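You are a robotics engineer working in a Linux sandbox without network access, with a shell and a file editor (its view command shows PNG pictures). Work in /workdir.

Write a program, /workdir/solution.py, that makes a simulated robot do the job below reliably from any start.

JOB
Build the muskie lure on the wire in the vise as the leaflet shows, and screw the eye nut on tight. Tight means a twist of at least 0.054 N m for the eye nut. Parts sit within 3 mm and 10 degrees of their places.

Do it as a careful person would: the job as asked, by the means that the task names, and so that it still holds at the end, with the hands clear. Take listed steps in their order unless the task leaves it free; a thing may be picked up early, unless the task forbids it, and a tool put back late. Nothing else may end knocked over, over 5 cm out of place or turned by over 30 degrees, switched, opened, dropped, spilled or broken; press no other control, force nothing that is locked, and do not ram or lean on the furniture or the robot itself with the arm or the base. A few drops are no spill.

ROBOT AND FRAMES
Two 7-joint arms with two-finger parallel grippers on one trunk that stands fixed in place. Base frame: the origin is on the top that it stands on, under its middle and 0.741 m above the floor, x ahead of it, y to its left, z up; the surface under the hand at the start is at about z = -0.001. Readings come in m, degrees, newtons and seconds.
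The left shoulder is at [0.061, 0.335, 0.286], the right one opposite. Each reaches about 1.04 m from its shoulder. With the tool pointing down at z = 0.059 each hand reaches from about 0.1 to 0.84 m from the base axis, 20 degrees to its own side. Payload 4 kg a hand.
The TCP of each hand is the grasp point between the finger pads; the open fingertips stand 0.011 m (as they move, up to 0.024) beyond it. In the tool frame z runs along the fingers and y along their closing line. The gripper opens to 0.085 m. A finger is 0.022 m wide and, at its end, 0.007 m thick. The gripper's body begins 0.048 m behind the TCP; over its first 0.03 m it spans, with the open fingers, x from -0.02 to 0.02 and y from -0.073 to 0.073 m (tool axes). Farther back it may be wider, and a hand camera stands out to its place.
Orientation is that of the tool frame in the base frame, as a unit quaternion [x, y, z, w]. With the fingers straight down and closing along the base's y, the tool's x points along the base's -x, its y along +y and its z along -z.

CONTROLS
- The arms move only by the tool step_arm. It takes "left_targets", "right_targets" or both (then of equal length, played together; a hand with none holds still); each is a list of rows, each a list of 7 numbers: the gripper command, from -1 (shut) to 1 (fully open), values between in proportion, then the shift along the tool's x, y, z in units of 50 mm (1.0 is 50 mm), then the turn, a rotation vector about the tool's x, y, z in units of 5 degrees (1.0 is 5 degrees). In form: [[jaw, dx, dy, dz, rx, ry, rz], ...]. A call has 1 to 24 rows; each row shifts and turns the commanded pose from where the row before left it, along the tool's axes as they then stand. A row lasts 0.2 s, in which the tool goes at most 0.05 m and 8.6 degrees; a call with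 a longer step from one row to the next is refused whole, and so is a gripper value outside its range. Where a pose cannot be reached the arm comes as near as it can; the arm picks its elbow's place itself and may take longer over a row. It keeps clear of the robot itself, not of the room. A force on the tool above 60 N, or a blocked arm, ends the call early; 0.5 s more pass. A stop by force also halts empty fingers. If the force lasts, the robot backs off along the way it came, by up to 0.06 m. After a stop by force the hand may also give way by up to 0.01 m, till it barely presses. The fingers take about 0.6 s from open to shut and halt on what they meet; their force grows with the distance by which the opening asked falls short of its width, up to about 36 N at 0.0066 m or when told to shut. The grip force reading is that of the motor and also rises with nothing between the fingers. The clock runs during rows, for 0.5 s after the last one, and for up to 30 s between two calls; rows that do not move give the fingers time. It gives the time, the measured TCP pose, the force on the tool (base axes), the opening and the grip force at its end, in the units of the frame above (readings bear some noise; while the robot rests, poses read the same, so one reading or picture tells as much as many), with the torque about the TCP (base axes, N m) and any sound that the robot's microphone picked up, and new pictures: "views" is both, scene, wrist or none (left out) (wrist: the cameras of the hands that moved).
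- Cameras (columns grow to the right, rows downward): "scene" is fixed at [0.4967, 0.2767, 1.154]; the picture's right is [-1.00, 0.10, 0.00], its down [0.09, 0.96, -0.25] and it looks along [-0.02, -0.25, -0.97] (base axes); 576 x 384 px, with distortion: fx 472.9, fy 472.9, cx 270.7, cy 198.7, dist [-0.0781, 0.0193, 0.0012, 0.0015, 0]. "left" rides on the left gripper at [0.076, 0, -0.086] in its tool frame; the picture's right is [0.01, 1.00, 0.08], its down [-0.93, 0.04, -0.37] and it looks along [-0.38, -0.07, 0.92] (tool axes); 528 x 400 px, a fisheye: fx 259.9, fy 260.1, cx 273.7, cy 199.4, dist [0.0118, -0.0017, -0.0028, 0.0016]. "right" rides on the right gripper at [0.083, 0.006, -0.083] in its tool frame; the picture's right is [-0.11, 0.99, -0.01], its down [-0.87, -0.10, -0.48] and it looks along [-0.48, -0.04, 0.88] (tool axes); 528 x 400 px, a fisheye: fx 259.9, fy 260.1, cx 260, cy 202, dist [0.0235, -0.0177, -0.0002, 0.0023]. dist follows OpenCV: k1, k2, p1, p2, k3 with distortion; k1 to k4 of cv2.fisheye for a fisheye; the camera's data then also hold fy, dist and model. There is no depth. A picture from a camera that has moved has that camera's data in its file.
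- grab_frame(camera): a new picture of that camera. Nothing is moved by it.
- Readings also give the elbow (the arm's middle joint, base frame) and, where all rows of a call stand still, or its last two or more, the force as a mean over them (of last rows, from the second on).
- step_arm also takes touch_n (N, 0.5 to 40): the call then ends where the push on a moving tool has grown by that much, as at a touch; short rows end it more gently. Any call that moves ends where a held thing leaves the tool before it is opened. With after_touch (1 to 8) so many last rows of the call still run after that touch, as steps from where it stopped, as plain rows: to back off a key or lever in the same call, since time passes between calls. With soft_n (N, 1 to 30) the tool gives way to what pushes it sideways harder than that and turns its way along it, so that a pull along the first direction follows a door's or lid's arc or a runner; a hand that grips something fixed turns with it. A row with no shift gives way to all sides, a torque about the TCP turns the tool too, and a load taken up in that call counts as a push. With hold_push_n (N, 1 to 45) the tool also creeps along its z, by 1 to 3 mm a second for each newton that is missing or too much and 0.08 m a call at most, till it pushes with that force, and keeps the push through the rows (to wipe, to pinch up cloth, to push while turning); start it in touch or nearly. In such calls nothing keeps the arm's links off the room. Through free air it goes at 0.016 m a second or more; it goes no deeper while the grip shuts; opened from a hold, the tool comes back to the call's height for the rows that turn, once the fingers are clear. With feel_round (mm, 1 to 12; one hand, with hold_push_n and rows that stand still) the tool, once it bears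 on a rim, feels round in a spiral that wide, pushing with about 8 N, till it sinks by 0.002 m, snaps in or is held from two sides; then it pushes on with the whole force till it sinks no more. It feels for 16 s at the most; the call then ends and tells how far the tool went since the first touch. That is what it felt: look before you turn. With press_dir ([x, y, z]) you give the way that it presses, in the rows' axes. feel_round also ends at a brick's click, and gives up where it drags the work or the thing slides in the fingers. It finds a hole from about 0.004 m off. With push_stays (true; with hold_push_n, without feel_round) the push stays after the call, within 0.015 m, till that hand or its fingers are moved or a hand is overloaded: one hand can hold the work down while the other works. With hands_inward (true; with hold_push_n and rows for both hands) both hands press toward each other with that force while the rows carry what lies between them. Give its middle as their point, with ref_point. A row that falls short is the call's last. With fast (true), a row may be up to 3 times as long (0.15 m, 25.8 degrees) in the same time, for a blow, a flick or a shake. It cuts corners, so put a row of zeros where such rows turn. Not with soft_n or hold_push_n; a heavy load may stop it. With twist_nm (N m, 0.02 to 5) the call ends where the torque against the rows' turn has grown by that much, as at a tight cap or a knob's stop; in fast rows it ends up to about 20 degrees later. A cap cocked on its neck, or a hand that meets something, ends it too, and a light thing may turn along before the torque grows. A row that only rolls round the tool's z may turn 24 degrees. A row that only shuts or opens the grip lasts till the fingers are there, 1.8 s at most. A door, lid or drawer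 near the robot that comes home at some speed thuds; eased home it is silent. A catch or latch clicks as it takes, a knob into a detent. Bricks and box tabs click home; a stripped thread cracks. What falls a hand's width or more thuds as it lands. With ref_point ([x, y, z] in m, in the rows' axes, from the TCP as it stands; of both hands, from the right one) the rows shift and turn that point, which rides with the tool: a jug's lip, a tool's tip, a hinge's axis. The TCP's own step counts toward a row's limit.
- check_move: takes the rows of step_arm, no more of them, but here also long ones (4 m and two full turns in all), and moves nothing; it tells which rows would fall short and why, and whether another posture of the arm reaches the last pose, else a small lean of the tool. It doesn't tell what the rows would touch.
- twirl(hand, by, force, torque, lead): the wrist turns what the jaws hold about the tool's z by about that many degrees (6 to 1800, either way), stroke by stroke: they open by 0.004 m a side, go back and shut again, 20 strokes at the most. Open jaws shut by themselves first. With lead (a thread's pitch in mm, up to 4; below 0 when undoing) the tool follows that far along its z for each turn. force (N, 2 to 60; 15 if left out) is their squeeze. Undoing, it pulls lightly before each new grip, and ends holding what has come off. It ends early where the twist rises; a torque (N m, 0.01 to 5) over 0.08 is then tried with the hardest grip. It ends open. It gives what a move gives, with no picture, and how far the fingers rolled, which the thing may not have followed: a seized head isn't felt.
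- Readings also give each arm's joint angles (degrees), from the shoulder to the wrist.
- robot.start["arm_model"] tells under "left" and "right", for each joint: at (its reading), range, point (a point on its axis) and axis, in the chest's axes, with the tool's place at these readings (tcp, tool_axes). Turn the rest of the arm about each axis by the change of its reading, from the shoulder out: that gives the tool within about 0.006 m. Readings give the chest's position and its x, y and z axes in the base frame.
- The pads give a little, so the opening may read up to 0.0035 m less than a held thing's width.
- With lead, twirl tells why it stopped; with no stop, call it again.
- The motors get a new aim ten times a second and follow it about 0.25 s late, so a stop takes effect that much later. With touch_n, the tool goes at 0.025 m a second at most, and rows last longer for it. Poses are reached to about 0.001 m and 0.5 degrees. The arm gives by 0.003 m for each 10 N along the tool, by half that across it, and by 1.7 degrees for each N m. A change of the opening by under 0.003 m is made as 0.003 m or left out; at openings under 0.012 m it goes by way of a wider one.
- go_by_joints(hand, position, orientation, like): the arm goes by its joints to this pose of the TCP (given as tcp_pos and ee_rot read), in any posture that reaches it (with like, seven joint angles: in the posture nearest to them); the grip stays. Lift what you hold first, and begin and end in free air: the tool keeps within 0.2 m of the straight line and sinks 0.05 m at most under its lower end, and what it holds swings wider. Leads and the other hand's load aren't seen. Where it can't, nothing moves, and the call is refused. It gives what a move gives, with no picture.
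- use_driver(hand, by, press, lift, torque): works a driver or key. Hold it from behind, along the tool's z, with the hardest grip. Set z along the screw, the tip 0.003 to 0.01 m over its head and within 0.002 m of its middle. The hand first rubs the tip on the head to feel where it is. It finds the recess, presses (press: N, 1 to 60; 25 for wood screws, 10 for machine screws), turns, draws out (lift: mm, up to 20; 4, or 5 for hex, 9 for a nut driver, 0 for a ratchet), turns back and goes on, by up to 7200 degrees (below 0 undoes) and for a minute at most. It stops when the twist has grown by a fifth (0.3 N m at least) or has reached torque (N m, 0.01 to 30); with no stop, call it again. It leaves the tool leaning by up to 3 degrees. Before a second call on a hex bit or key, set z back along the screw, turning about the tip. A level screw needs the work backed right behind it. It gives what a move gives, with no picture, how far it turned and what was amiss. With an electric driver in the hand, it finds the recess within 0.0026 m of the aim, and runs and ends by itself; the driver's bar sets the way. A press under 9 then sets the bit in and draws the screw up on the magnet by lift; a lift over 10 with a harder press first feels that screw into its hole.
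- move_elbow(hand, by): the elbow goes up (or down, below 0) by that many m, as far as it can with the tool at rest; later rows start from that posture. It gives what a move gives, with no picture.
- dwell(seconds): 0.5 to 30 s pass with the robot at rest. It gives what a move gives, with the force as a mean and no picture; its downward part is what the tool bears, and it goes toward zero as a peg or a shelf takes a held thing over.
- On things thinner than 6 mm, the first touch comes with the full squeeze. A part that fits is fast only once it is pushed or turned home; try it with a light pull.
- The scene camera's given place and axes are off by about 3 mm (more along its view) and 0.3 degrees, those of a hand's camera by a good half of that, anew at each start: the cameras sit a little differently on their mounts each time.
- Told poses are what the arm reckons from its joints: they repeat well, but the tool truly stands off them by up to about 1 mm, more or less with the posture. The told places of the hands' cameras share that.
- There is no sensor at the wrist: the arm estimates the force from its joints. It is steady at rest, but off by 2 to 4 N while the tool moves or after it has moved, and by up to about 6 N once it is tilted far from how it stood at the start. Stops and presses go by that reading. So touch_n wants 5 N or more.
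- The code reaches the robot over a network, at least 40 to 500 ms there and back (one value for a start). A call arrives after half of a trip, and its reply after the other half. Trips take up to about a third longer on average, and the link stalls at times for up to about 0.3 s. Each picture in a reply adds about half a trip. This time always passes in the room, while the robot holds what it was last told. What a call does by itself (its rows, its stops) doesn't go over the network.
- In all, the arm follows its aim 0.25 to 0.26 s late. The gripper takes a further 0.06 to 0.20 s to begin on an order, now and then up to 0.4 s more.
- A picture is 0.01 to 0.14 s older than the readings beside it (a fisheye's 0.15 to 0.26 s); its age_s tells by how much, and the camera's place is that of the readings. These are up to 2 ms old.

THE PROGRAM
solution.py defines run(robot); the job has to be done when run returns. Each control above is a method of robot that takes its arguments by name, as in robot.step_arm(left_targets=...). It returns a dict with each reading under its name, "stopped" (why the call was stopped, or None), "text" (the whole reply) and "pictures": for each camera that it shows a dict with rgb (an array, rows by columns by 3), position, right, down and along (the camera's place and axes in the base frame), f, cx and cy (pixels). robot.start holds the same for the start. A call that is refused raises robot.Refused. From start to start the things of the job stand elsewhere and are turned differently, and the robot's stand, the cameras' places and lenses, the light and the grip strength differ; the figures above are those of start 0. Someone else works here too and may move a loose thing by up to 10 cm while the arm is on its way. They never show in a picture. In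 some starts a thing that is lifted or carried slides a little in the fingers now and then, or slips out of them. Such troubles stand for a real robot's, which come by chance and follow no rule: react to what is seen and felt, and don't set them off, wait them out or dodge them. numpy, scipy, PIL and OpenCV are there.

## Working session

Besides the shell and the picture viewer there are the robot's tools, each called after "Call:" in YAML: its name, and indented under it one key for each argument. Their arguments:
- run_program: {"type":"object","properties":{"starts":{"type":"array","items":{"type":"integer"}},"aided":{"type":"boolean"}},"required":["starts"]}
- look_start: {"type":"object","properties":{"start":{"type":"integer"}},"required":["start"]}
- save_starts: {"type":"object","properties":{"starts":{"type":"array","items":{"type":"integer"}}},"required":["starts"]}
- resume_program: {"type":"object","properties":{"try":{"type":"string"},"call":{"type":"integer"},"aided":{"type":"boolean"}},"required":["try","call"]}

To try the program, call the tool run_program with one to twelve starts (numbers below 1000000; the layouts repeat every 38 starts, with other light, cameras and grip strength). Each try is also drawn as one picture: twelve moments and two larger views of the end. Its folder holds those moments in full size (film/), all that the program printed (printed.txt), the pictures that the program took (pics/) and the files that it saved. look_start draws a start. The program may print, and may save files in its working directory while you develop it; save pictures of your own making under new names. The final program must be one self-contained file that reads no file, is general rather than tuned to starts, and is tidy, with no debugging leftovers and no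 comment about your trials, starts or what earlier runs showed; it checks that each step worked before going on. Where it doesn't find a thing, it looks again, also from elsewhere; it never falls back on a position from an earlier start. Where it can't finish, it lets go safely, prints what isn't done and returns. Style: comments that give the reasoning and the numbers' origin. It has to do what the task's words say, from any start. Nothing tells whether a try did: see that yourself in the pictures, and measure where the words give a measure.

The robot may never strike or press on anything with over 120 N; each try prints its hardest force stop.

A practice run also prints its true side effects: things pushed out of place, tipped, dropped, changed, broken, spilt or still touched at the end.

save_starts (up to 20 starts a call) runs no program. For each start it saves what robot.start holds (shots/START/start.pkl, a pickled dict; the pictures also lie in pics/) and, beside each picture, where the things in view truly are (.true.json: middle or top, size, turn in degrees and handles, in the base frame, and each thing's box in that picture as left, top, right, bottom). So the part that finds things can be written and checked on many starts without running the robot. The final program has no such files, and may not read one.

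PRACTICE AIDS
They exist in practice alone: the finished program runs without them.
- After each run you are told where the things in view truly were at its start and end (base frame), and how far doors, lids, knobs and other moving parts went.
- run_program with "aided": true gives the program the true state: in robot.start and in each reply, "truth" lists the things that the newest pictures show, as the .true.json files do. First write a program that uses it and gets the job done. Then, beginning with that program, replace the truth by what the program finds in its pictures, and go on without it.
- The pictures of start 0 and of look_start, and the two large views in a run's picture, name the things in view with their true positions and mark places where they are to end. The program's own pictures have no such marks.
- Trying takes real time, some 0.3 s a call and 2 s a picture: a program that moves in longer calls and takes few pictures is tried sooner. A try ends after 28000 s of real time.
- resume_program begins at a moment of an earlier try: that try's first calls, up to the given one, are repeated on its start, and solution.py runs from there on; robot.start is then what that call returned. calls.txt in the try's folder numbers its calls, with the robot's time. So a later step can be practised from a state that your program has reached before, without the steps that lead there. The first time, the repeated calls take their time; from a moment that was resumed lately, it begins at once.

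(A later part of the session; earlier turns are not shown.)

Call:
run_program:
  starts: [10000,10003,10006,10009,10012,10015,10018,10021,10023,10028,10031,10034]
  aided: false

```text
start 10000: the program ran to its end; ended at 847 s after 294 calls; force stops 0; side effects: none; picture: runs/036_start10000/film.png
truly, at the start (base frame, m): green bead middle [0.64, -0.107, 0.0], turned 10.0 degrees; small copper propeller middle [0.999, -0.07, -0.001], turned -110.0 degrees; brass bead middle [0.683, 0.052, -0.002], turned -92.0 degrees; spotted lure body middle [0.629, 0.12, 0.029], turned 90.0 degrees; brass bead middle [0.584, -0.042, -0.002], turned -115.0 degrees; lure head middle [0.712, 0.001, 0.008], turned -93.0 degrees; large steel propeller middle [0.396, 0.003, 0.014], turned -172.0 degrees; eye nut middle [0.553, -0.118, -0.002], turned 83.0 degrees; lure leaflet middle [0.411, -0.302, 0.12], turned 163.0 degrees
truly, at the end (base frame, m): green bead middle [0.624, 0.014, 0.044], turned 17.0 degrees; small copper propeller middle [1.009, -0.067, -0.001], turned -176.0 degrees; brass bead middle [0.683, 0.052, -0.002], turned -92.0 degrees; spotted lure body middle [0.629, 0.12, 0.029], turned 90.0 degrees; brass bead middle [0.584, -0.042, -0.002], turned -115.0 degrees; lure head middle [0.712, 0.001, 0.008], turned -93.0 degrees; large steel propeller middle [0.396, 0.003, 0.014], turned -172.0 degrees; eye nut middle [0.553, -0.118, -0.002], turned 83.0 degrees
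At 134 s: the green bead is not where it was seen.
At 339 s: the jaws are shut without the copper propeller.
At 390 s: no arm can take the copper propeller.
At 459 s: no arm can take the copper propeller.
At 530 s: no arm can take the copper propeller.
At 599 s: no arm can take the copper propeller.
At 669 s: no arm can take the copper propeller.
At 738 s: no arm can take the copper propeller.
At 810 s: no arm can take the copper propeller.
Not done: 8 attempts at one step have failed. Parts not on the wire: copper propeller, brass bead, spotted body, brass bead, red head, steel propeller, eye nut.

start 10003: the program ran to its end; ended at 1266 s after 589 calls; force stops 0; side effects: none; picture: runs/036_start10003/film.png
truly, at the start (base frame, m): green bead middle [0.378, -0.12, 0.018], turned 14.0 degrees; small copper propeller middle [0.419, 0.147, 0.003], turned -103.0 degrees; brass bead middle [0.156, 0.162, 0.003], turned 47.0 degrees; spotted lure body middle [0.244, 0.067, 0.033], turned 135.0 degrees; brass bead middle [0.266, -0.087, 0.017], turned -162.0 degrees; lure head middle [0.375, 0.401, 0.027], turned -64.0 degrees; large steel propeller middle [0.353, 0.17, 0.003], turned -130.0 degrees; eye nut middle [0.398, 0.077, 0.002], turned -159.0 degrees; lure leaflet middle [0.538, -0.209, 0.128], turned -103.0 degrees; peg board middle [0.308, -0.126, 0.018], turned -104.0 degrees
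truly, at the end (base frame, m): green bead middle [0.295, 0.108, 0.047], turned 65.0 degrees; small copper propeller middle [0.295, 0.108, 0.06], turned -104.0 degrees; brass bead middle [0.295, 0.108, 0.072], turned -5.0 degrees; spotted lure body middle [0.295, 0.108, 0.113], turned 136.0 degrees; brass bead middle [0.295, 0.108, 0.154], turned -171.0 degrees; lure head middle [0.296, 0.109, 0.175], turned -113.0 degrees; large steel propeller middle [0.295, 0.109, 0.196], turned -104.0 degrees; eye nut middle [0.295, 0.108, 0.221], turned -37.0 degrees
truly, parts that move: end porch window turns from 0 (shut) to 80 (open) degrees: 0 at the start, 0 to 0 on the way, 0 at the end
At 348 s: the right arm was stopped: stopped (right hand): the held thing left the tool; the commanded pose is now the measured one.
The lure is built and its eye nut is tight.

start 10006: the program ran to its end; ended at 1927 s after 939 calls; force stops 0; side effects: none; picture: runs/036_start10006/film.png
truly, at the start (base frame, m): green bead middle [0.419, 0.041, 0.002], turned 143.0 degrees; small copper propeller middle [0.212, 0.128, 0.001], turned 118.0 degrees; brass bead middle [0.253, 0.441, 0.0], turned 174.0 degrees; spotted lure body middle [0.172, -0.092, 0.029], turned 58.0 degrees; brass bead middle [0.397, 0.086, 0.0], turned 45.0 degrees; lure head middle [0.381, 0.352, 0.009], turned 99.0 degrees; large steel propeller middle [0.202, -0.209, 0.001], turned 103.0 degrees; eye nut middle [0.181, 0.352, 0.0], turned 93.0 degrees; lure leaflet middle [0.568, -0.209, 0.121], turned -64.0 degrees; peg board middle [0.314, -0.158, 0.015], turned -82.0 degrees; peg board middle [0.279, 0.273, 0.006], turned -80.0 degrees
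truly, at the end (base frame, m): small copper propeller middle [0.266, 0.048, 0.055], turned 101.0 degrees; brass bead middle [0.267, 0.048, 0.145], turned -19.0 degrees; spotted lure body middle [0.266, 0.048, 0.106], turned 54.0 degrees; brass bead middle [0.266, 0.047, 0.066], turned -3.0 degrees; lure head middle [0.266, 0.048, 0.165], turned 53.0 degrees; large steel propeller middle [0.266, 0.048, 0.185], turned 92.0 degrees; eye nut middle [0.266, 0.048, 0.208], turned -55.0 degrees
truly, parts that move: end porch window turns from 0 (shut) to 80 (open) degrees: 0 at the start, 0 to 0 on the way, 0 at the end
At 326 s: the right arm was stopped: stopped (right hand): the held thing left the tool; the commanded pose is now the measured one.
At 616 s: the right arm was stopped: stopped (right hand): the held thing left the tool; the commanded pose is now the measured one.
The lure is built and its eye nut is tight.

start 10009: the program ran to its end; ended at 1373 s after 690 calls; force stops 0; side effects: none; picture: runs/036_start10009/film.png
truly, at the start (base frame, m): green bead middle [0.568, 0.044, 0.007], turned 84.0 degrees; small copper propeller middle [1.019, 0.22, 0.006], turned 119.0 degrees; brass bead middle [0.655, 0.337, 0.005], turned -29.0 degrees; spotted lure body middle [0.55, 0.276, 0.034], turned -164.0 degrees; brass bead middle [0.636, 0.075, 0.005], turned 154.0 degrees; lure head middle [0.591, 0.139, 0.014], turned 17.0 degrees; large steel propeller middle [0.708, 0.086, 0.006], turned 19.0 degrees; eye nut middle [0.768, 0.35, 0.005], turned 74.0 degrees; lure leaflet middle [0.363, -0.175, 0.129], turned -174.0 degrees
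truly, at the end (base frame, m): small copper propeller middle [0.64, 0.199, 0.06], turned 15.0 degrees; spotted lure body middle [0.64, 0.199, 0.111], turned -103.0 degrees; lure head middle [0.64, 0.2, 0.171], turned 19.0 degrees; large steel propeller middle [0.641, 0.2, 0.192], turned 14.0 degrees; eye nut middle [0.64, 0.199, 0.215], turned 165.0 degrees; end porch window middle [0.515, -0.528, 0.934], turned to 0.0 degrees (shut 0.0, open 80.0)
truly, parts that move: end porch window turns from 0 (shut) to 80 (open) degrees: 0 at the start, 0 to 0 on the way, 0 at the end
At 554 s: the jaws are shut without the brass bead.
The lure is built and its eye nut is tight.

start 10012: the program ran to its end; ended at 1662 s after 884 calls; force stops 0; side effects: none; picture: runs/036_start10012/film.png
truly, at the start (base frame, m): green bead middle [0.299, 0.069, -0.001], turned -79.0 degrees; small copper propeller middle [0.35, 0.081, -0.002], turned 150.0 degrees; brass bead middle [0.345, -0.119, -0.003], turned 28.0 degrees; spotted lure body middle [0.328, 0.134, 0.026], turned 175.0 degrees; brass bead middle [0.378, 0.017, 0.007], turned -52.0 degrees; lure head middle [0.2, 0.1, 0.007], turned -46.0 degrees; large steel propeller middle [0.519, -0.058, -0.002], turned 91.0 degrees; eye nut middle [0.21, -0.125, 0.011], turned 36.0 degrees; peg board middle [0.578, 0.063, 0.012], turned -55.0 degrees
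truly, at the end (base frame, m): green bead middle [0.352, -0.004, 0.04], turned -96.0 degrees; small copper propeller middle [0.353, -0.004, 0.052], turned 8.0 degrees; brass bead middle [0.353, -0.003, 0.064], turned 10.0 degrees; spotted lure body middle [0.354, -0.004, 0.103], turned -158.0 degrees; lure head middle [0.354, -0.003, 0.163], turned -68.0 degrees; large steel propeller middle [0.353, -0.002, 0.184], turned -171.0 degrees; eye nut middle [0.353, -0.003, 0.207], turned 154.0 degrees
truly, parts that move: end porch window turns from 0 (shut) to 80 (open) degrees: 0 at the start, 0 to 0 on the way, 0 at the end
At 294 s: the right arm was stopped: stopped (right hand): the held thing left the tool; the commanded pose is now the measured one.
At 624 s: the brass bead is not where it was seen.
At 1000 s: the right arm was stopped: stopped in row 4 (right hand): the held thing left the tool; the commanded pose is now the measured one.
The lure is built and its eye nut is tight.

start 10015: the program ran to its end; ended at 1147 s after 591 calls; force stops 0; side effects: none; picture: runs/036_start10015/film.png
truly, at the start (base frame, m): green bead middle [0.331, -0.052, 0.011], turned 165.0 degrees; small copper propeller middle [0.013, 0.195, -0.004], turned -145.0 degrees; brass bead middle [0.431, 0.356, -0.004], turned 135.0 degrees; spotted lure body middle [0.291, -0.127, 0.039], turned -95.0 degrees; brass bead middle [0.271, 0.1, 0.006], turned 168.0 degrees; lure head middle [0.132, 0.125, 0.005], turned -42.0 degrees; large steel propeller middle [0.361, -0.161, 0.01], turned -117.0 degrees; eye nut middle [0.301, 0.233, -0.004], turned 32.0 degrees; lure leaflet middle [0.55, -0.021, 0.122], turned -79.0 degrees
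truly, at the end (base frame, m): small copper propeller middle [0.243, 0.129, 0.052], turned 94.0 degrees; brass bead middle [0.243, 0.131, 0.143], turned 102.0 degrees; spotted lure body middle [0.243, 0.13, 0.103], turned -77.0 degrees; lure head middle [0.243, 0.131, 0.163], turned -39.0 degrees; large steel propeller middle [0.243, 0.13, 0.184], turned -91.0 degrees; eye nut middle [0.243, 0.13, 0.207], turned -8.0 degrees
The lure is built and its eye nut is tight.

start 10018: the program ran to its end; ended at 1289 s after 679 calls; force stops 0; side effects: none; picture: runs/036_start10018/film.png
truly, at the start (base frame, m): green bead middle [0.228, -0.056, -0.001], turned -53.0 degrees; small copper propeller middle [0.212, -0.234, -0.002], turned -123.0 degrees; brass bead middle [0.153, -0.297, -0.003], turned -16.0 degrees; spotted lure body middle [0.239, 0.063, 0.04], turned -140.0 degrees; brass bead middle [0.073, 0.166, -0.003], turned -134.0 degrees; lure head middle [0.409, -0.211, 0.006], turned -160.0 degrees; large steel propeller middle [0.336, -0.052, -0.002], turned 10.0 degrees; eye nut middle [0.318, -0.16, -0.003], turned -148.0 degrees; peg board middle [0.384, -0.346, 0.003], turned 136.0 degrees
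truly, at the end (base frame, m): green bead middle [0.216, -0.137, 0.04], turned -49.0 degrees; small copper propeller middle [0.216, -0.138, 0.052], turned -42.0 degrees; spotted lure body middle [0.217, -0.138, 0.103], turned -140.0 degrees; lure head middle [0.216, -0.138, 0.162], turned 173.0 degrees; large steel propeller middle [0.216, -0.138, 0.183], turned -43.0 degrees; eye nut middle [0.217, -0.137, 0.206], turned -163.0 degrees
At 727 s: the right arm was stopped: stopped in row 4 (right hand): the held thing left the tool; the commanded pose is now the measured one.
The lure is built and its eye nut is tight.

start 10021: the program ran to its end; ended at 1232 s after 639 calls; force stops 0; side effects: none; picture: runs/036_start10021/film.png
truly, at the start (base frame, m): green bead middle [0.433, -0.171, 0.001], turned -123.0 degrees; small copper propeller middle [0.147, 0.034, 0.013], turned 98.0 degrees; brass bead middle [0.336, 0.019, -0.001], turned 22.0 degrees; spotted lure body middle [0.737, 0.022, 0.027], turned 17.0 degrees; brass bead middle [0.528, -0.046, 0.012], turned -110.0 degrees; lure head middle [0.42, 0.081, 0.008], turned -162.0 degrees; large steel propeller middle [0.531, 0.161, 0.0], turned 75.0 degrees; eye nut middle [0.158, -0.152, -0.001], turned 139.0 degrees; peg board middle [0.569, -0.079, 0.014], turned 24.0 degrees; lure leaflet middle [0.464, 0.366, 0.119], turned 18.0 degrees; peg board middle [0.202, 0.035, 0.005], turned 11.0 degrees
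truly, at the end (base frame, m): green bead middle [0.399, -0.027, 0.04], turned -105.0 degrees; small copper propeller middle [0.399, -0.026, 0.052], turned -164.0 degrees; brass bead middle [0.398, -0.026, 0.062], turned 43.0 degrees; spotted lure body middle [0.398, -0.026, 0.1], turned 60.0 degrees; lure head middle [0.398, -0.027, 0.157], turned -179.0 degrees; large steel propeller middle [0.399, -0.027, 0.176], turned 12.0 degrees; eye nut middle [0.398, -0.027, 0.198], turned -171.0 degrees
truly, parts that move: end porch window turns from 0 (shut) to 80 (open) degrees: 0 at the start, 0 to 0 on the way, 0 at the end
At 201 s: the copper propeller is not where it was seen.
The lure is built and its eye nut is tight.

start 10023: the program ran to its end; ended at 1202 s after 620 calls; force stops 0; side effects: none; picture: runs/036_start10023/film.png
truly, at the start (base frame, m): green bead middle [0.339, -0.075, 0.002], turned -28.0 degrees; small copper propeller middle [0.353, 0.085, 0.001], turned 3.0 degrees; brass bead middle [0.407, 0.2, 0.001], turned 4.0 degrees; spotted lure body middle [0.161, 0.033, 0.032], turned -155.0 degrees; brass bead middle [0.065, -0.246, 0.001], turned 151.0 degrees; lure head middle [0.181, 0.153, 0.011], turned -2.0 degrees; large steel propeller middle [0.432, -0.104, 0.001], turned -61.0 degrees; eye nut middle [0.267, 0.188, 0.001], turned 74.0 degrees; lure leaflet middle [0.59, -0.146, 0.136], turned -97.0 degrees; peg board middle [0.227, -0.17, 0.017], turned -95.0 degrees
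truly, at the end (base frame, m): small copper propeller middle [0.238, 0.065, 0.06], turned -101.0 degrees; brass bead middle [0.237, 0.065, 0.157], turned 49.0 degrees; spotted lure body middle [0.238, 0.065, 0.114], turned -149.0 degrees; brass bead middle [0.238, 0.065, 0.072], turned 133.0 degrees; lure head middle [0.237, 0.065, 0.179], turned -14.0 degrees; large steel propeller middle [0.237, 0.065, 0.201], turned -97.0 degrees; eye nut middle [0.237, 0.064, 0.226], turned -109.0 degrees
The lure is built and its eye nut is tight.

start 10028: the program ran to its end; ended at 1527 s after 658 calls; force stops 0; side effects: none; picture: runs/036_start10028/film.png
truly, at the start (base frame, m): green bead middle [0.441, 0.003, -0.002], turned -12.0 degrees; small copper propeller middle [0.129, 0.002, 0.012], turned -72.0 degrees; brass bead middle [0.225, -0.196, -0.004], turned -87.0 degrees; spotted lure body middle [0.67, -0.11, 0.043], turned 177.0 degrees; brass bead middle [0.754, -0.099, -0.004], turned -161.0 degrees; lure head middle [0.284, 0.064, 0.007], turned -115.0 degrees; large steel propeller middle [0.357, 0.043, -0.003], turned 134.0 degrees; eye nut middle [0.135, -0.183, -0.004], turned 97.0 degrees; peg board middle [0.186, -0.04, 0.002], turned -8.0 degrees
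truly, at the end (base frame, m): green bead middle [0.418, -0.1, 0.043], turned -16.0 degrees; small copper propeller middle [0.419, -0.1, 0.057], turned -5.0 degrees; brass bead middle [0.418, -0.099, 0.069], turned -121.0 degrees; spotted lure body middle [0.419, -0.1, 0.112], turned -156.0 degrees; brass bead middle [0.418, -0.1, 0.155], turned -154.0 degrees; lure head middle [0.419, -0.1, 0.177], turned -168.0 degrees; large steel propeller middle [0.419, -0.099, 0.2], turned 174.0 degrees; eye nut middle [0.418, -0.1, 0.225], turned 14.0 degrees
truly, parts that move: end porch window turns from 0 (shut) to 80 (open) degrees: 0 at the start, 0 to 0 on the way, 0 at the end
At 758 s: the steel propeller does not sit squarely in the jaws.
The lure is built and its eye nut is tight.

start 10031: the program ran to its end; ended at 1153 s after 571 calls; force stops 0; side effects: none; picture: runs/036_start10031/film.png
truly, at the start (base frame, m): green bead middle [0.483, 0.177, 0.001], turned 99.0 degrees; small copper propeller middle [0.829, -0.058, 0.0], turned 133.0 degrees; brass bead middle [0.559, 0.023, 0.0], turned 175.0 degrees; spotted lure body middle [0.675, -0.062, 0.031], turned -64.0 degrees; brass bead middle [0.539, -0.124, 0.0], turned 154.0 degrees; lure head middle [0.692, 0.078, 0.01], turned -78.0 degrees; large steel propeller middle [0.571, 0.207, 0.0], turned -79.0 degrees; eye nut middle [0.849, 0.082, 0.014], turned 2.0 degrees; peg board middle [0.406, 0.019, 0.016], turned -147.0 degrees; lure leaflet middle [0.48, -0.333, 0.12], turned 176.0 degrees
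truly, at the end (base frame, m): green bead middle [0.605, 0.092, 0.046], turned 113.0 degrees; small copper propeller middle [0.606, 0.091, 0.059], turned -174.0 degrees; brass bead middle [0.606, 0.091, 0.072], turned 175.0 degrees; spotted lure body middle [0.605, 0.092, 0.114], turned -60.0 degrees; brass bead middle [0.605, 0.092, 0.157], turned -163.0 degrees; lure head middle [0.606, 0.091, 0.179], turned -63.0 degrees; large steel propeller middle [0.605, 0.092, 0.201], turned -2.0 degrees; eye nut middle [0.606, 0.092, 0.226], turned -97.0 degrees
The lure is built and its eye nut is tight.

start 10034: the program ran to its end; ended at 1281 s after 628 calls; force stops 0; side effects: none; picture: runs/036_start10034/film.png
truly, at the start (base frame, m): green bead middle [0.174, 0.046, 0.002], turned 123.0 degrees; small copper propeller middle [0.425, 0.038, 0.001], turned 160.0 degrees; brass bead middle [0.387, -0.068, 0.001], turned -14.0 degrees; spotted lure body middle [0.238, -0.065, 0.031], turned -134.0 degrees; brass bead middle [0.218, 0.051, 0.001], turned 6.0 degrees; lure head middle [0.313, 0.224, 0.025], turned 132.0 degrees; large steel propeller middle [0.045, -0.129, 0.001], turned -153.0 degrees; eye nut middle [0.372, 0.316, 0.0], turned -144.0 degrees; lure leaflet middle [0.573, -0.235, 0.128], turned -77.0 degrees; peg board middle [0.311, -0.254, 0.017], turned -84.0 degrees; peg board middle [0.28, 0.212, 0.006], turned -112.0 degrees
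truly, at the end (base frame, m): small copper propeller middle [0.275, -0.016, 0.059], turned 93.0 degrees; brass bead middle [0.276, -0.015, 0.156], turned -42.0 degrees; spotted lure body middle [0.276, -0.015, 0.113], turned -148.0 degrees; lure head middle [0.275, -0.014, 0.177], turned 102.0 degrees; large steel propeller middle [0.275, -0.015, 0.199], turned -90.0 degrees; eye nut middle [0.275, -0.015, 0.224], turned -67.0 degrees
truly, parts that move: end porch window turns from 0 (shut) to 80 (open) degrees: 0 at the start, 0 to 0 on the way, 0 at the end
The lure is built and its eye nut is tight.
```

```bash
cd /workdir && ls && ls tries 2>/dev/null | tail -20; wc -l src/*
```

```text
dev
log.pkl
pics
runs
shots
solution.py
src
start0
view
   253 src/1_geometry.py
   156 src/2_things.py
   212 src/3_vision.py
   172 src/4_bench.py
   175 src/5_parts.py
   436 src/6_arm.py
   243 src/7_plan.py
   357 src/8_job.py
  2004 total
```

```bash
cd /workdir && ls runs | tail -30; ls runs/036_start10000 runs/036_start10003; cat src/1_geometry.py src/2_things.py
```

```text
032_start149
032_start150
032_start151
032_start180
033_start114
033_start115
033_start118
033_start119
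033_start120
033_start122
033_start126
033_start127
033_start159
033_start163
033_start192
033_start86
034_start148
035_start148
036_start10000
036_start10003
036_start10006
036_start10009
036_start10012
036_start10015
036_start10018
036_start10021
036_start10023
036_start10028
036_start10031
036_start10034
runs/036_start10000:
calls.txt
film
film.png
pics
printed.txt
solution.py

runs/036_start10003:
calls.txt
film
film.png
pics
printed.txt
solution.py
"""Build the muskie lure on the wire in the vise and screw the eye nut on tight."""
import copy
import itertools
from collections import Counter
from dataclasses import dataclass
from functools import cached_property
from typing import NamedTuple

import cv2
import numpy as np
from numpy.linalg import inv, norm
from scipy.optimize import least_squares
from scipy.spatial.transform import Rotation

MM = 0.001
UP = np.array([0.0, 0.0, 1.0])


class Trouble(Exception):
    """A step did not work; the message says what was seen or felt."""


class NoWay(Trouble):
    """An arm can't get to a place, and has not moved."""


# ---------------------------------------------------------------- geometry
# Poses are 4 x 4 matrices, lengths are metres and angles degrees.

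def frame(place=(0, 0, 0), axes=np.eye(3)):
    pose = np.eye(4)
    pose[:3, :3], pose[:3, 3] = axes, place
    return pose


def shift(x=0.0, y=0.0, z=0.0):
    return frame((x, y, z))


def turn(axis, degrees):
    """A turn about "x", "y" or "z"; an array of angles gives a stack of poses."""
    i, j = {"x": (1, 2), "y": (2, 0), "z": (0, 1)}[axis]
    cos, sin = np.cos(np.radians(degrees)), np.sin(np.radians(degrees))
    pose = np.zeros(np.shape(degrees) + (4, 4)) + np.eye(4)
    pose[..., i, i], pose[..., j, j], pose[..., j, i], pose[..., i, j] = cos, cos, sin, -sin
    return pose


def scaled(pose, size):
    return pose @ np.diag([size, size, size, 1])


def apply(pose, points):
    return np.asarray(points) @ pose[:3, :3].T + pose[:3, 3]


def unit(vectors):
    return vectors / (norm(vectors, axis=-1, keepdims=True) + 1e-12)


def turn_between(first, second):
    """Rotation vector in degrees from one pose to another, in the first one's axes."""
    return Rotation.from_matrix(first[:3, :3].T @ second[:3, :3]).as_rotvec(degrees=True)


def are_close(first, second, metres, degrees):
    return norm((first - second)[:3, 3]) < metres and norm(turn_between(first, second)) < degrees


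def bearing(vector):
    return np.degrees(np.arctan2(vector[1], vector[0]))


def lean_of(pose):
    return np.degrees(np.arccos(np.clip(pose[2, 2], -1, 1)))


def pointing(heading, tilt):
    """Tool axes with a level closing line: the camera is on the side of `heading`, and
    the fingers swing from straight down towards that side by `tilt`."""
    return turn("z", heading) @ turn("x", 180) @ turn("y", tilt)


def box(x, y, z):
    """The matrix that maps the cube [-1, 1]^3 onto a box. Each span is in millimetres,
    either (from, to) or a half width."""
    spans = MM * np.array([(-s, s) if np.isscalar(s) else s for s in (x, y, z)], float)
    return frame(spans.mean(axis=1), np.diag(np.ptp(spans, axis=1) / 2))


def beam(start, end, half_width):
    """A box of square section from one point to another."""
    along = np.subtract(end, start)
    across = unit(np.cross(along, (0.01, 0, 1)))
    axes = [half_width * across, half_width * np.cross(unit(along), across), along / 2]
    return frame(np.add(start, end) / 2, np.transpose(axes))


def post(radius, heights):
    """Four boxes that make an eight-sided post."""
    return turn("z", [0, 45, 90, 135]) @ box(radius, radius * np.tan(np.pi / 8), heights)


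def grown(boxes, margin):
    boxes = np.array(boxes)
    boxes[..., :3, :3] *= 1 + margin / norm(boxes[..., :3, :3], axis=-2, keepdims=True)
    return boxes


def corners(one_box):
    return apply(one_box, list(itertools.product((-1, 1), repeat=3)))


def heights_of(boxes):
    """The lowest and the highest level of each box."""
    half = abs(boxes[:, 2, :3]).sum(axis=1)
    return boxes[:, 2, 3] - half, boxes[:, 2, 3] + half


def distances(points, boxes):
    """From each point to each box."""
    halves = norm(boxes[:, :3, :3], axis=1)[..., None]
    outside = abs(boxes[:, :3, :3].swapaxes(1, 2) / halves @ (points.T - boxes[:, :3, 3:])) - halves
    return norm(np.maximum(outside, 0), axis=1).T


def gap(first, second):
    """Least clearance between two sets of boxes by the separating axis test: never more
    than the true distance, and negative where they overlap."""
    edges_a, edges_b = first[:, :3, :3].swapaxes(1, 2), second[:, :3, :3].swapaxes(1, 2)
    apart = first[:, None, :3, 3] - second[None, :, :3, 3]
    # A ball round each first box rules most pairs out cheaply; gaps over 5 cm never matter.
    rough = distances(first[:, :3, 3], second) - norm(edges_a, axis=(1, 2))[:, None]
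    i, j = np.nonzero(rough < 0.05)
    a, b = edges_a[i], edges_b[j]
    crossed = np.cross(unit(a)[:, :, None], unit(b)[:, None]).reshape(-1, 9, 3) + 1e-7
    axes = unit(np.concatenate([a, b, crossed], axis=1))
    reach = abs(axes @ np.concatenate([a, b], axis=1).swapaxes(1, 2)).sum(axis=-1)
    return (abs(axes @ apart[i, j, :, None])[..., 0] - reach).max(axis=-1).min(initial=0.05)


def hidden(points, eye, boxes):
    """Whether a box lies on the line from the eye to each point."""
    behind = False
    for to_cube in inv(boxes):
        start = apply(to_cube, eye)
        way = apply(to_cube, points) - start + 1e-9
        enter, leave = (-np.sign(way) - start) / way, (np.sign(way) - start) / way
        behind = behind | (enter.max(axis=-1, initial=0) < leave.min(axis=-1, initial=1))
    return behind


# ---------------------------------------------------------------- the robot's shape
# The chain of robot.start["arm_model"] in closed form: the joints turn alternately about
# z and y, and the two arms mirror each other.
SIDE = {"left": 1, "right": -1}
JOINT_SIGNS = {"left": np.array([-1, 1, 1, 1, 1, 1, 1]), "right": np.array([1, 1, -1, 1, -1, 1, -1])}
JOINT_LOW = np.array([-175, -126, -175, 2, -175, -117, -175])
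JOINT_HIGH = np.array([175, 126, 175, 145, 175, 117, 175])
SHOULDER = {hand: np.array([0.06, 0.33 * side, 0.2859]) for hand, side in SIDE.items()}
UPPER_ARM, FOREARM, WRIST_TO_TCP = 0.42076, 0.31436, 0.3096
SHOULDER_OFFSET, ELBOW_OFFSET = 0.01175, 0.01275


def forward(hand, joints):
    """The tool's pose and the places of the elbow and the wrist."""
    q, side = joints * JOINT_SIGNS[hand], SIDE[hand]
    about_z, about_y = turn("z", q + [0, 0, 0, 0, 0, 0, 180]), turn("y", q)
    elbow = (frame(SHOULDER[hand]) @ about_z[0] @ about_y[1]
             @ shift(0, side * SHOULDER_OFFSET, UPPER_ARM) @ about_z[2])
    wrist = elbow @ about_y[3] @ shift(0, -side * ELBOW_OFFSET, FOREARM)
    tool = wrist @ about_z[4] @ about_y[5] @ about_z[6] @ shift(z=WRIST_TO_TCP)
    return tool, elbow[:3, 3], wrist[:3, 3]


def postures(hand, tool, swivels=(0, 15, -15, 35, -35, 60, -60)):
    """Joint angles that reach a pose, one row for each swivel of the upper arm away from
    the wrist's bearing and each bend of the wrist; rows out of reach hold NaN."""
    side = SIDE[hand]
    wrist = apply(tool, (0, 0, -WRIST_TO_TCP)) - SHOULDER[hand]
    q1 = bearing(wrist) + np.repeat(swivels, 2)
    bend = np.tile((1, -1), len(swivels))
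    v = wrist @ turn("z", q1)[:, :3, :3] - (0, side * SHOULDER_OFFSET, 0)
    square = (v ** 2).sum(axis=1) + UPPER_ARM ** 2 - FOREARM ** 2 - ELBOW_OFFSET ** 2
    with np.errstate(invalid="ignore"):
        q2 = np.degrees(np.arctan2(v[:, 0], v[:, 2])
                        - np.arccos(square / (2 * UPPER_ARM * np.hypot(v[:, 0], v[:, 2]))))
        u = np.einsum("ni,nij->nj", v, turn("y", q2)[:, :3, :3]) - (0, 0, UPPER_ARM)
        q4 = np.degrees(np.arccos(u[:, 2] / FOREARM))
    q3 = np.degrees(np.arctan2(u[:, 1], u[:, 0])
                    + np.arctan2(side * ELBOW_OFFSET, FOREARM * np.sin(np.radians(q4))))
    m = (turn("z", q1) @ turn("y", q2) @ turn("z", q3) @ turn("y", q4)).swapaxes(1, 2) @ tool
    q5 = np.degrees(np.arctan2(bend * m[:, 1, 2], bend * m[:, 0, 2]))
    q6 = bend * np.degrees(np.arccos(np.clip(m[:, 2, 2], -1, 1)))
    q7 = np.degrees(np.arctan2(bend * m[:, 2, 1], -bend * m[:, 2, 0])) - 180
    return (np.stack([q1, q2, q3, q4, q5, q6, q7], axis=1) * JOINT_SIGNS[hand] + 180) % 360 - 180


def joint_room(joints):
    """Degrees to the nearest joint limit or to a straight wrist, where rows follow badly."""
    room = np.minimum(joints - JOINT_LOW, JOINT_HIGH - joints).min(axis=-1)
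    return np.nan_to_num(np.minimum(room, abs(joints[..., 5]) - 5), nan=-180)


def fingertip(opening):
    """How far the tips stand beyond the TCP: the linkage's arc from 11 mm open to 24 mm shut."""
    return 0.024 - 10 * (opening / 2 - 0.0063) ** 2


def finger_boxes(opening):
    """Two pads, then their backs, joints and knuckles, in the tool frame."""
    y, z = opening / 2 / MM, fingertip(opening) / MM
    finger = [box(11, (y, y + 7.5), (z - 37.5, z)),
              box(8, (y + 7, y + 14), (z - 40, z - 8)),
              box(20, (y + 1, y + 33), (z - 62, z - 38)),
              box(20, (6, 56 + 0.4 * y), (-78, z - 55))]
    return np.array([mirror @ piece for piece in finger for mirror in turn("z", [0, 180])])


# Palm, neck, body, plug, camera, its bracket and the wrist module, as the hands see each other.
HAND_BOXES = np.array([box(20, 40, (-78, -48)), box(32, 40, (-100, -78)), box(38, 38, (-310, -100)),
                       box((-58, -30), 18, (-120, -81)), box((62, 104), 22, (-120, -76)),
                       box((36, 90), 20, (-137, -116)), box((0, 80), 46, (-172, -137))])
# The trunk's foot, bracket, pole and head, which the cameras show between the arms.
TRUNK_BOXES = np.array([*post(52, (0, 100)), box((-120, 72), 40, (100, 125)),
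                        beam((0, 0, 0.11), (-0.2, 0, 0.99), 0.025), box((-280, -50), 130, (620, 950))])
COLUMN_BOXES = np.array([shift(*place[:2]) @ piece for place in SHOULDER.values()
                         for piece in (box(50, 50, (0, 350)), box(62, 62, (-10, 8)))])


def hand_boxes(opening):
    """The hand in the tool frame; all but the fingers' ends keeps a little extra room."""
    fingers = finger_boxes(opening)
    return np.vstack([fingers[:4], grown(fingers[4:], 1.5 * MM), grown(HAND_BOXES, 3 * MM)])


def link_boxes(hand, joints):
    """Upper arm and forearm with a little play, as obstacles for the other arm."""
    _, elbow, wrist = forward(hand, joints)
    upper, fore = unit(elbow - SHOULDER[hand]), unit(wrist - elbow)
    return np.array([beam(SHOULDER[hand] + 0.12 * upper, elbow + 0.05 * upper, 0.052),
                     beam(elbow - 0.03 * fore, wrist + 0.045 * fore, 0.052)])


def link_gap(hand, joints, obstacles):
    """Clearance of the upper arm and the forearm: tubes of 46 mm radius that bulge 12 mm to the sides."""
    _, elbow, wrist = forward(hand, joints)
    chain = np.array([0.6 * SHOULDER[hand] + 0.4 * elbow, elbow, wrist])
    links = np.diff(chain, axis=0)
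    axis = chain[:2] + np.arange(21)[:, None, None] / 20 * links
    bulge = 0.012 * unit(links[:, (1, 0, 2)] * (1, -1, 0))
    near = obstacles[heights_of(obstacles)[1] > chain[:, 2].min() - 0.1]
    return distances(np.reshape([axis - bulge, axis + bulge], (-1, 3)), near).min() - 0.046


# ---------------------------------------------------------------- the things' shapes
# Millimetres at nominal size, read off rectified close-ups. A shape is a list of groups of
# like colour; a group is a list of convex pieces, and a piece is a cloud of points.

def lathe(*profile):
    """Points of a body turned about z, from (radius, height) pairs."""
    around = np.radians(np.arange(0, 360, 15))
    return MM * np.array([(r * np.cos(a), r * np.sin(a), z) for r, z in profile for a in around])


SEAT_HEIGHT, WIRE_HEIGHT, WIRE_RADIUS = 43, 211, 1.5
VISE_FOOT, VISE_TABS = box(35, 30, (0, 10)), box(57, 12, (0, 4))
VISE_BOXES = np.array([VISE_FOOT, VISE_TABS, box(52, 4.5, (0, 7)),      # with the tabs' bolts
                       box(14, 12, (0, 31)), box(7, 33, (0, 26)),       # jaws and clamp screw
                       box(9, 7, (0, SEAT_HEIGHT))])                    # the wire's eye and stop
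WIRE_BOX = box(WIRE_RADIUS, WIRE_RADIUS, (0, WIRE_HEIGHT))
VISE_SHAPE = [[corners(VISE_FOOT), corners(VISE_TABS)], [lathe((6.5, SEAT_HEIGHT - 2), (6.5, SEAT_HEIGHT))]]
BOARD_BOX = box(84.5, 74.5, (0, 14))
PEG_PLACES, SHORT_PEG, TALL_PEG = [(x, y) for x in (-45, 45) for y in (-40, 40)], 22, 43
LEAFLET_BOX = turn("x", 60) @ box(207, (0, 300), 1)   # origin: middle of its lower edge
LEAFLET_STAND = box(190, (75, 195), (0, 130))
BOARD_SHAPE, LEAFLET_SHAPE = [[corners(BOARD_BOX)]], [[corners(LEAFLET_BOX)]]


@dataclass(eq=False)
class Kind:
    """A kind of part. Its origin is the lower mouth of its bore, and z runs up the wire."""
    name: str
    shape: list
    tint: tuple         # log(red / green) and log(blue / green), less those of the table's wood
    width: float        # between the pads
    pinches: list       # (x, z) at which the pads take it; all but the first are for tight corners
    rests: list         # leans at which it can lie, the usual one first: about y, or a propeller's x
    best_tilt: float    # of the tool, with the part upright
    across: tuple = (1, 1, 0)   # how much of a closing line along its x, y and z outlasts the squeeze
    reversible: bool = False    # whether both its ends are alike
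    mouth: float = 3.4          # radius of the bore's countersink

    @cached_property
    def points(self):
        return np.vstack(self.shape[0])

    @cached_property
    def height(self):
        return self.points[:, 2].max()

    @cached_property
    def length(self):
        return np.ptp(self.points, axis=0).max()

    @cached_property
    def hull(self):
        return box(*np.transpose([self.points.min(axis=0), self.points.max(axis=0)]) / MM)

    @cached_property
    def is_flat(self):
        return self.across[0] < 1

    def face(self, upper):
        """The shape of a flat end: its rim and the countersink."""
        if self is NUT:
            return []
        z = self.height * upper
        return [[self.points[np.isclose(self.points[:, 2], z)]], [lathe((self.mouth, z / MM))]]


@dataclass(eq=False)
class Part:
    kind: Kind
    pose: np.ndarray
    size: float

    def moved_by(self, move):
        return Part(self.kind, move @ self.pose, self.size)

    def spun(self, degrees):
        return Part(self.kind, self.pose @ turn("z", degrees), self.size)

    def pinch(self, number=0):
        x, z = self.kind.pinches[number]
        return apply(self.model, (MM * x, 0, MM * z))

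    @property
    def model(self):
        return scaled(self.pose, self.size)

    @property
    def middle(self):
        return apply(self.model, self.kind.height / 2 * UP)

    @property
    def points(self):
        return apply(self.model, self.kind.points)

    @property
    def bottom(self):
        return self.points[:, 2].min()

    @property
    def hull(self):
        return self.model @ self.kind.hull

    @property
    def is_on_edge(self):
        """A propeller that has fallen so can be swung upright only by its blades' tips."""
        return self.kind in PROPELLERS and abs(self.pose[2, 2]) < 0.6

    @property
    def width(self):
        return self.size * (self.kind.length if self.is_on_edge else MM * self.kind.width)

    @property
    def across(self):
        return np.array((1, 0.9, 0.9) if self.is_on_edge else self.kind.across)

    @property
    def is_propped(self):
        """Whether it leans on something."""
        return min(abs(lean_of(self.pose) - lean) for lean in self.kind.rests) > 4


def bead(radius, height):
    return [[lathe(*((radius * (1 - 0.23 * t * t), height * (1 + t) / 2) for t in np.linspace(-1, 1, 5)))]]


def propeller(reach, breadth):
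    """A hub and two flat oval blades, pitched against each other."""
    oval = lathe((1, -0.4), (1, 0.4)) * ((reach - 4) / 2, breadth / 2, 1)
    blade = shift(MM * (reach + 4) / 2, 0, 6 * MM) @ turn("x", 25)
    return [[lathe((6, 0), (6, 12)), apply(blade, oval), apply(turn("z", 180) @ blade, oval)]]


EYE = shift(z=20.5 * MM) @ turn("y", 90)
NUT_SHAPE = [[lathe((6.8, 0), (6.8, 8.5), (5, 11)), apply(EYE, lathe((10.7, -2), (10.7, 2)))],
             [apply(EYE, lathe((5.2, -0.1), (5.2, 0.1)))]]   # the second group is its hole
NUT_MOUTH = 2.4   # how far it sinks onto the tip before its thread begins
BRASS = (0.06, -0.35)
# At 25 degrees of tilt the wire passes between the palm and the camera, so a part can be led
# down it, and the camera looks into the bore. The tall body shows its foot only to an upright
# tool. At -60 degrees the camera looks level at the nut, and so sees how far it has sunk.
GREEN_BEAD = Kind("green bead", bead(8.4, 14), (-0.6, -0.05), 16.8, [(0, 7), (0, 11)], [0, 90], 25, reversible=True)
BRASS_BEAD = Kind("brass bead", bead(7.3, 11), BRASS, 14.6, [(0, 5.5), (0, 9)], [0, 90], 25, reversible=True)
COPPER_PROPELLER = Kind("copper propeller", propeller(26, 14), (0.3, -0.2), 12,
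                        [(0, 6)], [0, 81], 25, across=(0.4, 1, 0), reversible=True)
STEEL_PROPELLER = Kind("steel propeller", propeller(38, 18), (-0.13, 0.1), 12,
                       [(0, 6)], [0, 68], 25, across=(0.4, 1, 0), reversible=True)
BODY = Kind("spotted body", [[lathe((6, 0), (9.7, 12), (12.4, 26), (14.2, 40), (15, 55), (14, 70))]],
            (0, -0.8), 30, [(0, 58), (0, 40)], [0, 83, 180], 0, mouth=4.2)
HEAD = Kind("red head", [[lathe((14.2, 0), (15, 7), (13.9, 16), (10.9, 24), (6.7, 30))]],
            (0.85, 0), 30, [(0, 7), (0, 13)], [0, 104, 180], 15, mouth=4.2)
NUT = Kind("eye nut", NUT_SHAPE, BRASS, 22, [(0, 20.5), (0, 6)], [103, 0], -60, across=(0, 1, 0.9))
PROPELLERS = COPPER_PROPELLER, STEEL_PROPELLER
# The leaflet's steps 2 to 9, from the bottom up.
LURE = [GREEN_BEAD, COPPER_PROPELLER, BRASS_BEAD, BODY, BRASS_BEAD, HEAD, STEEL_PROPELLER, NUT]
```

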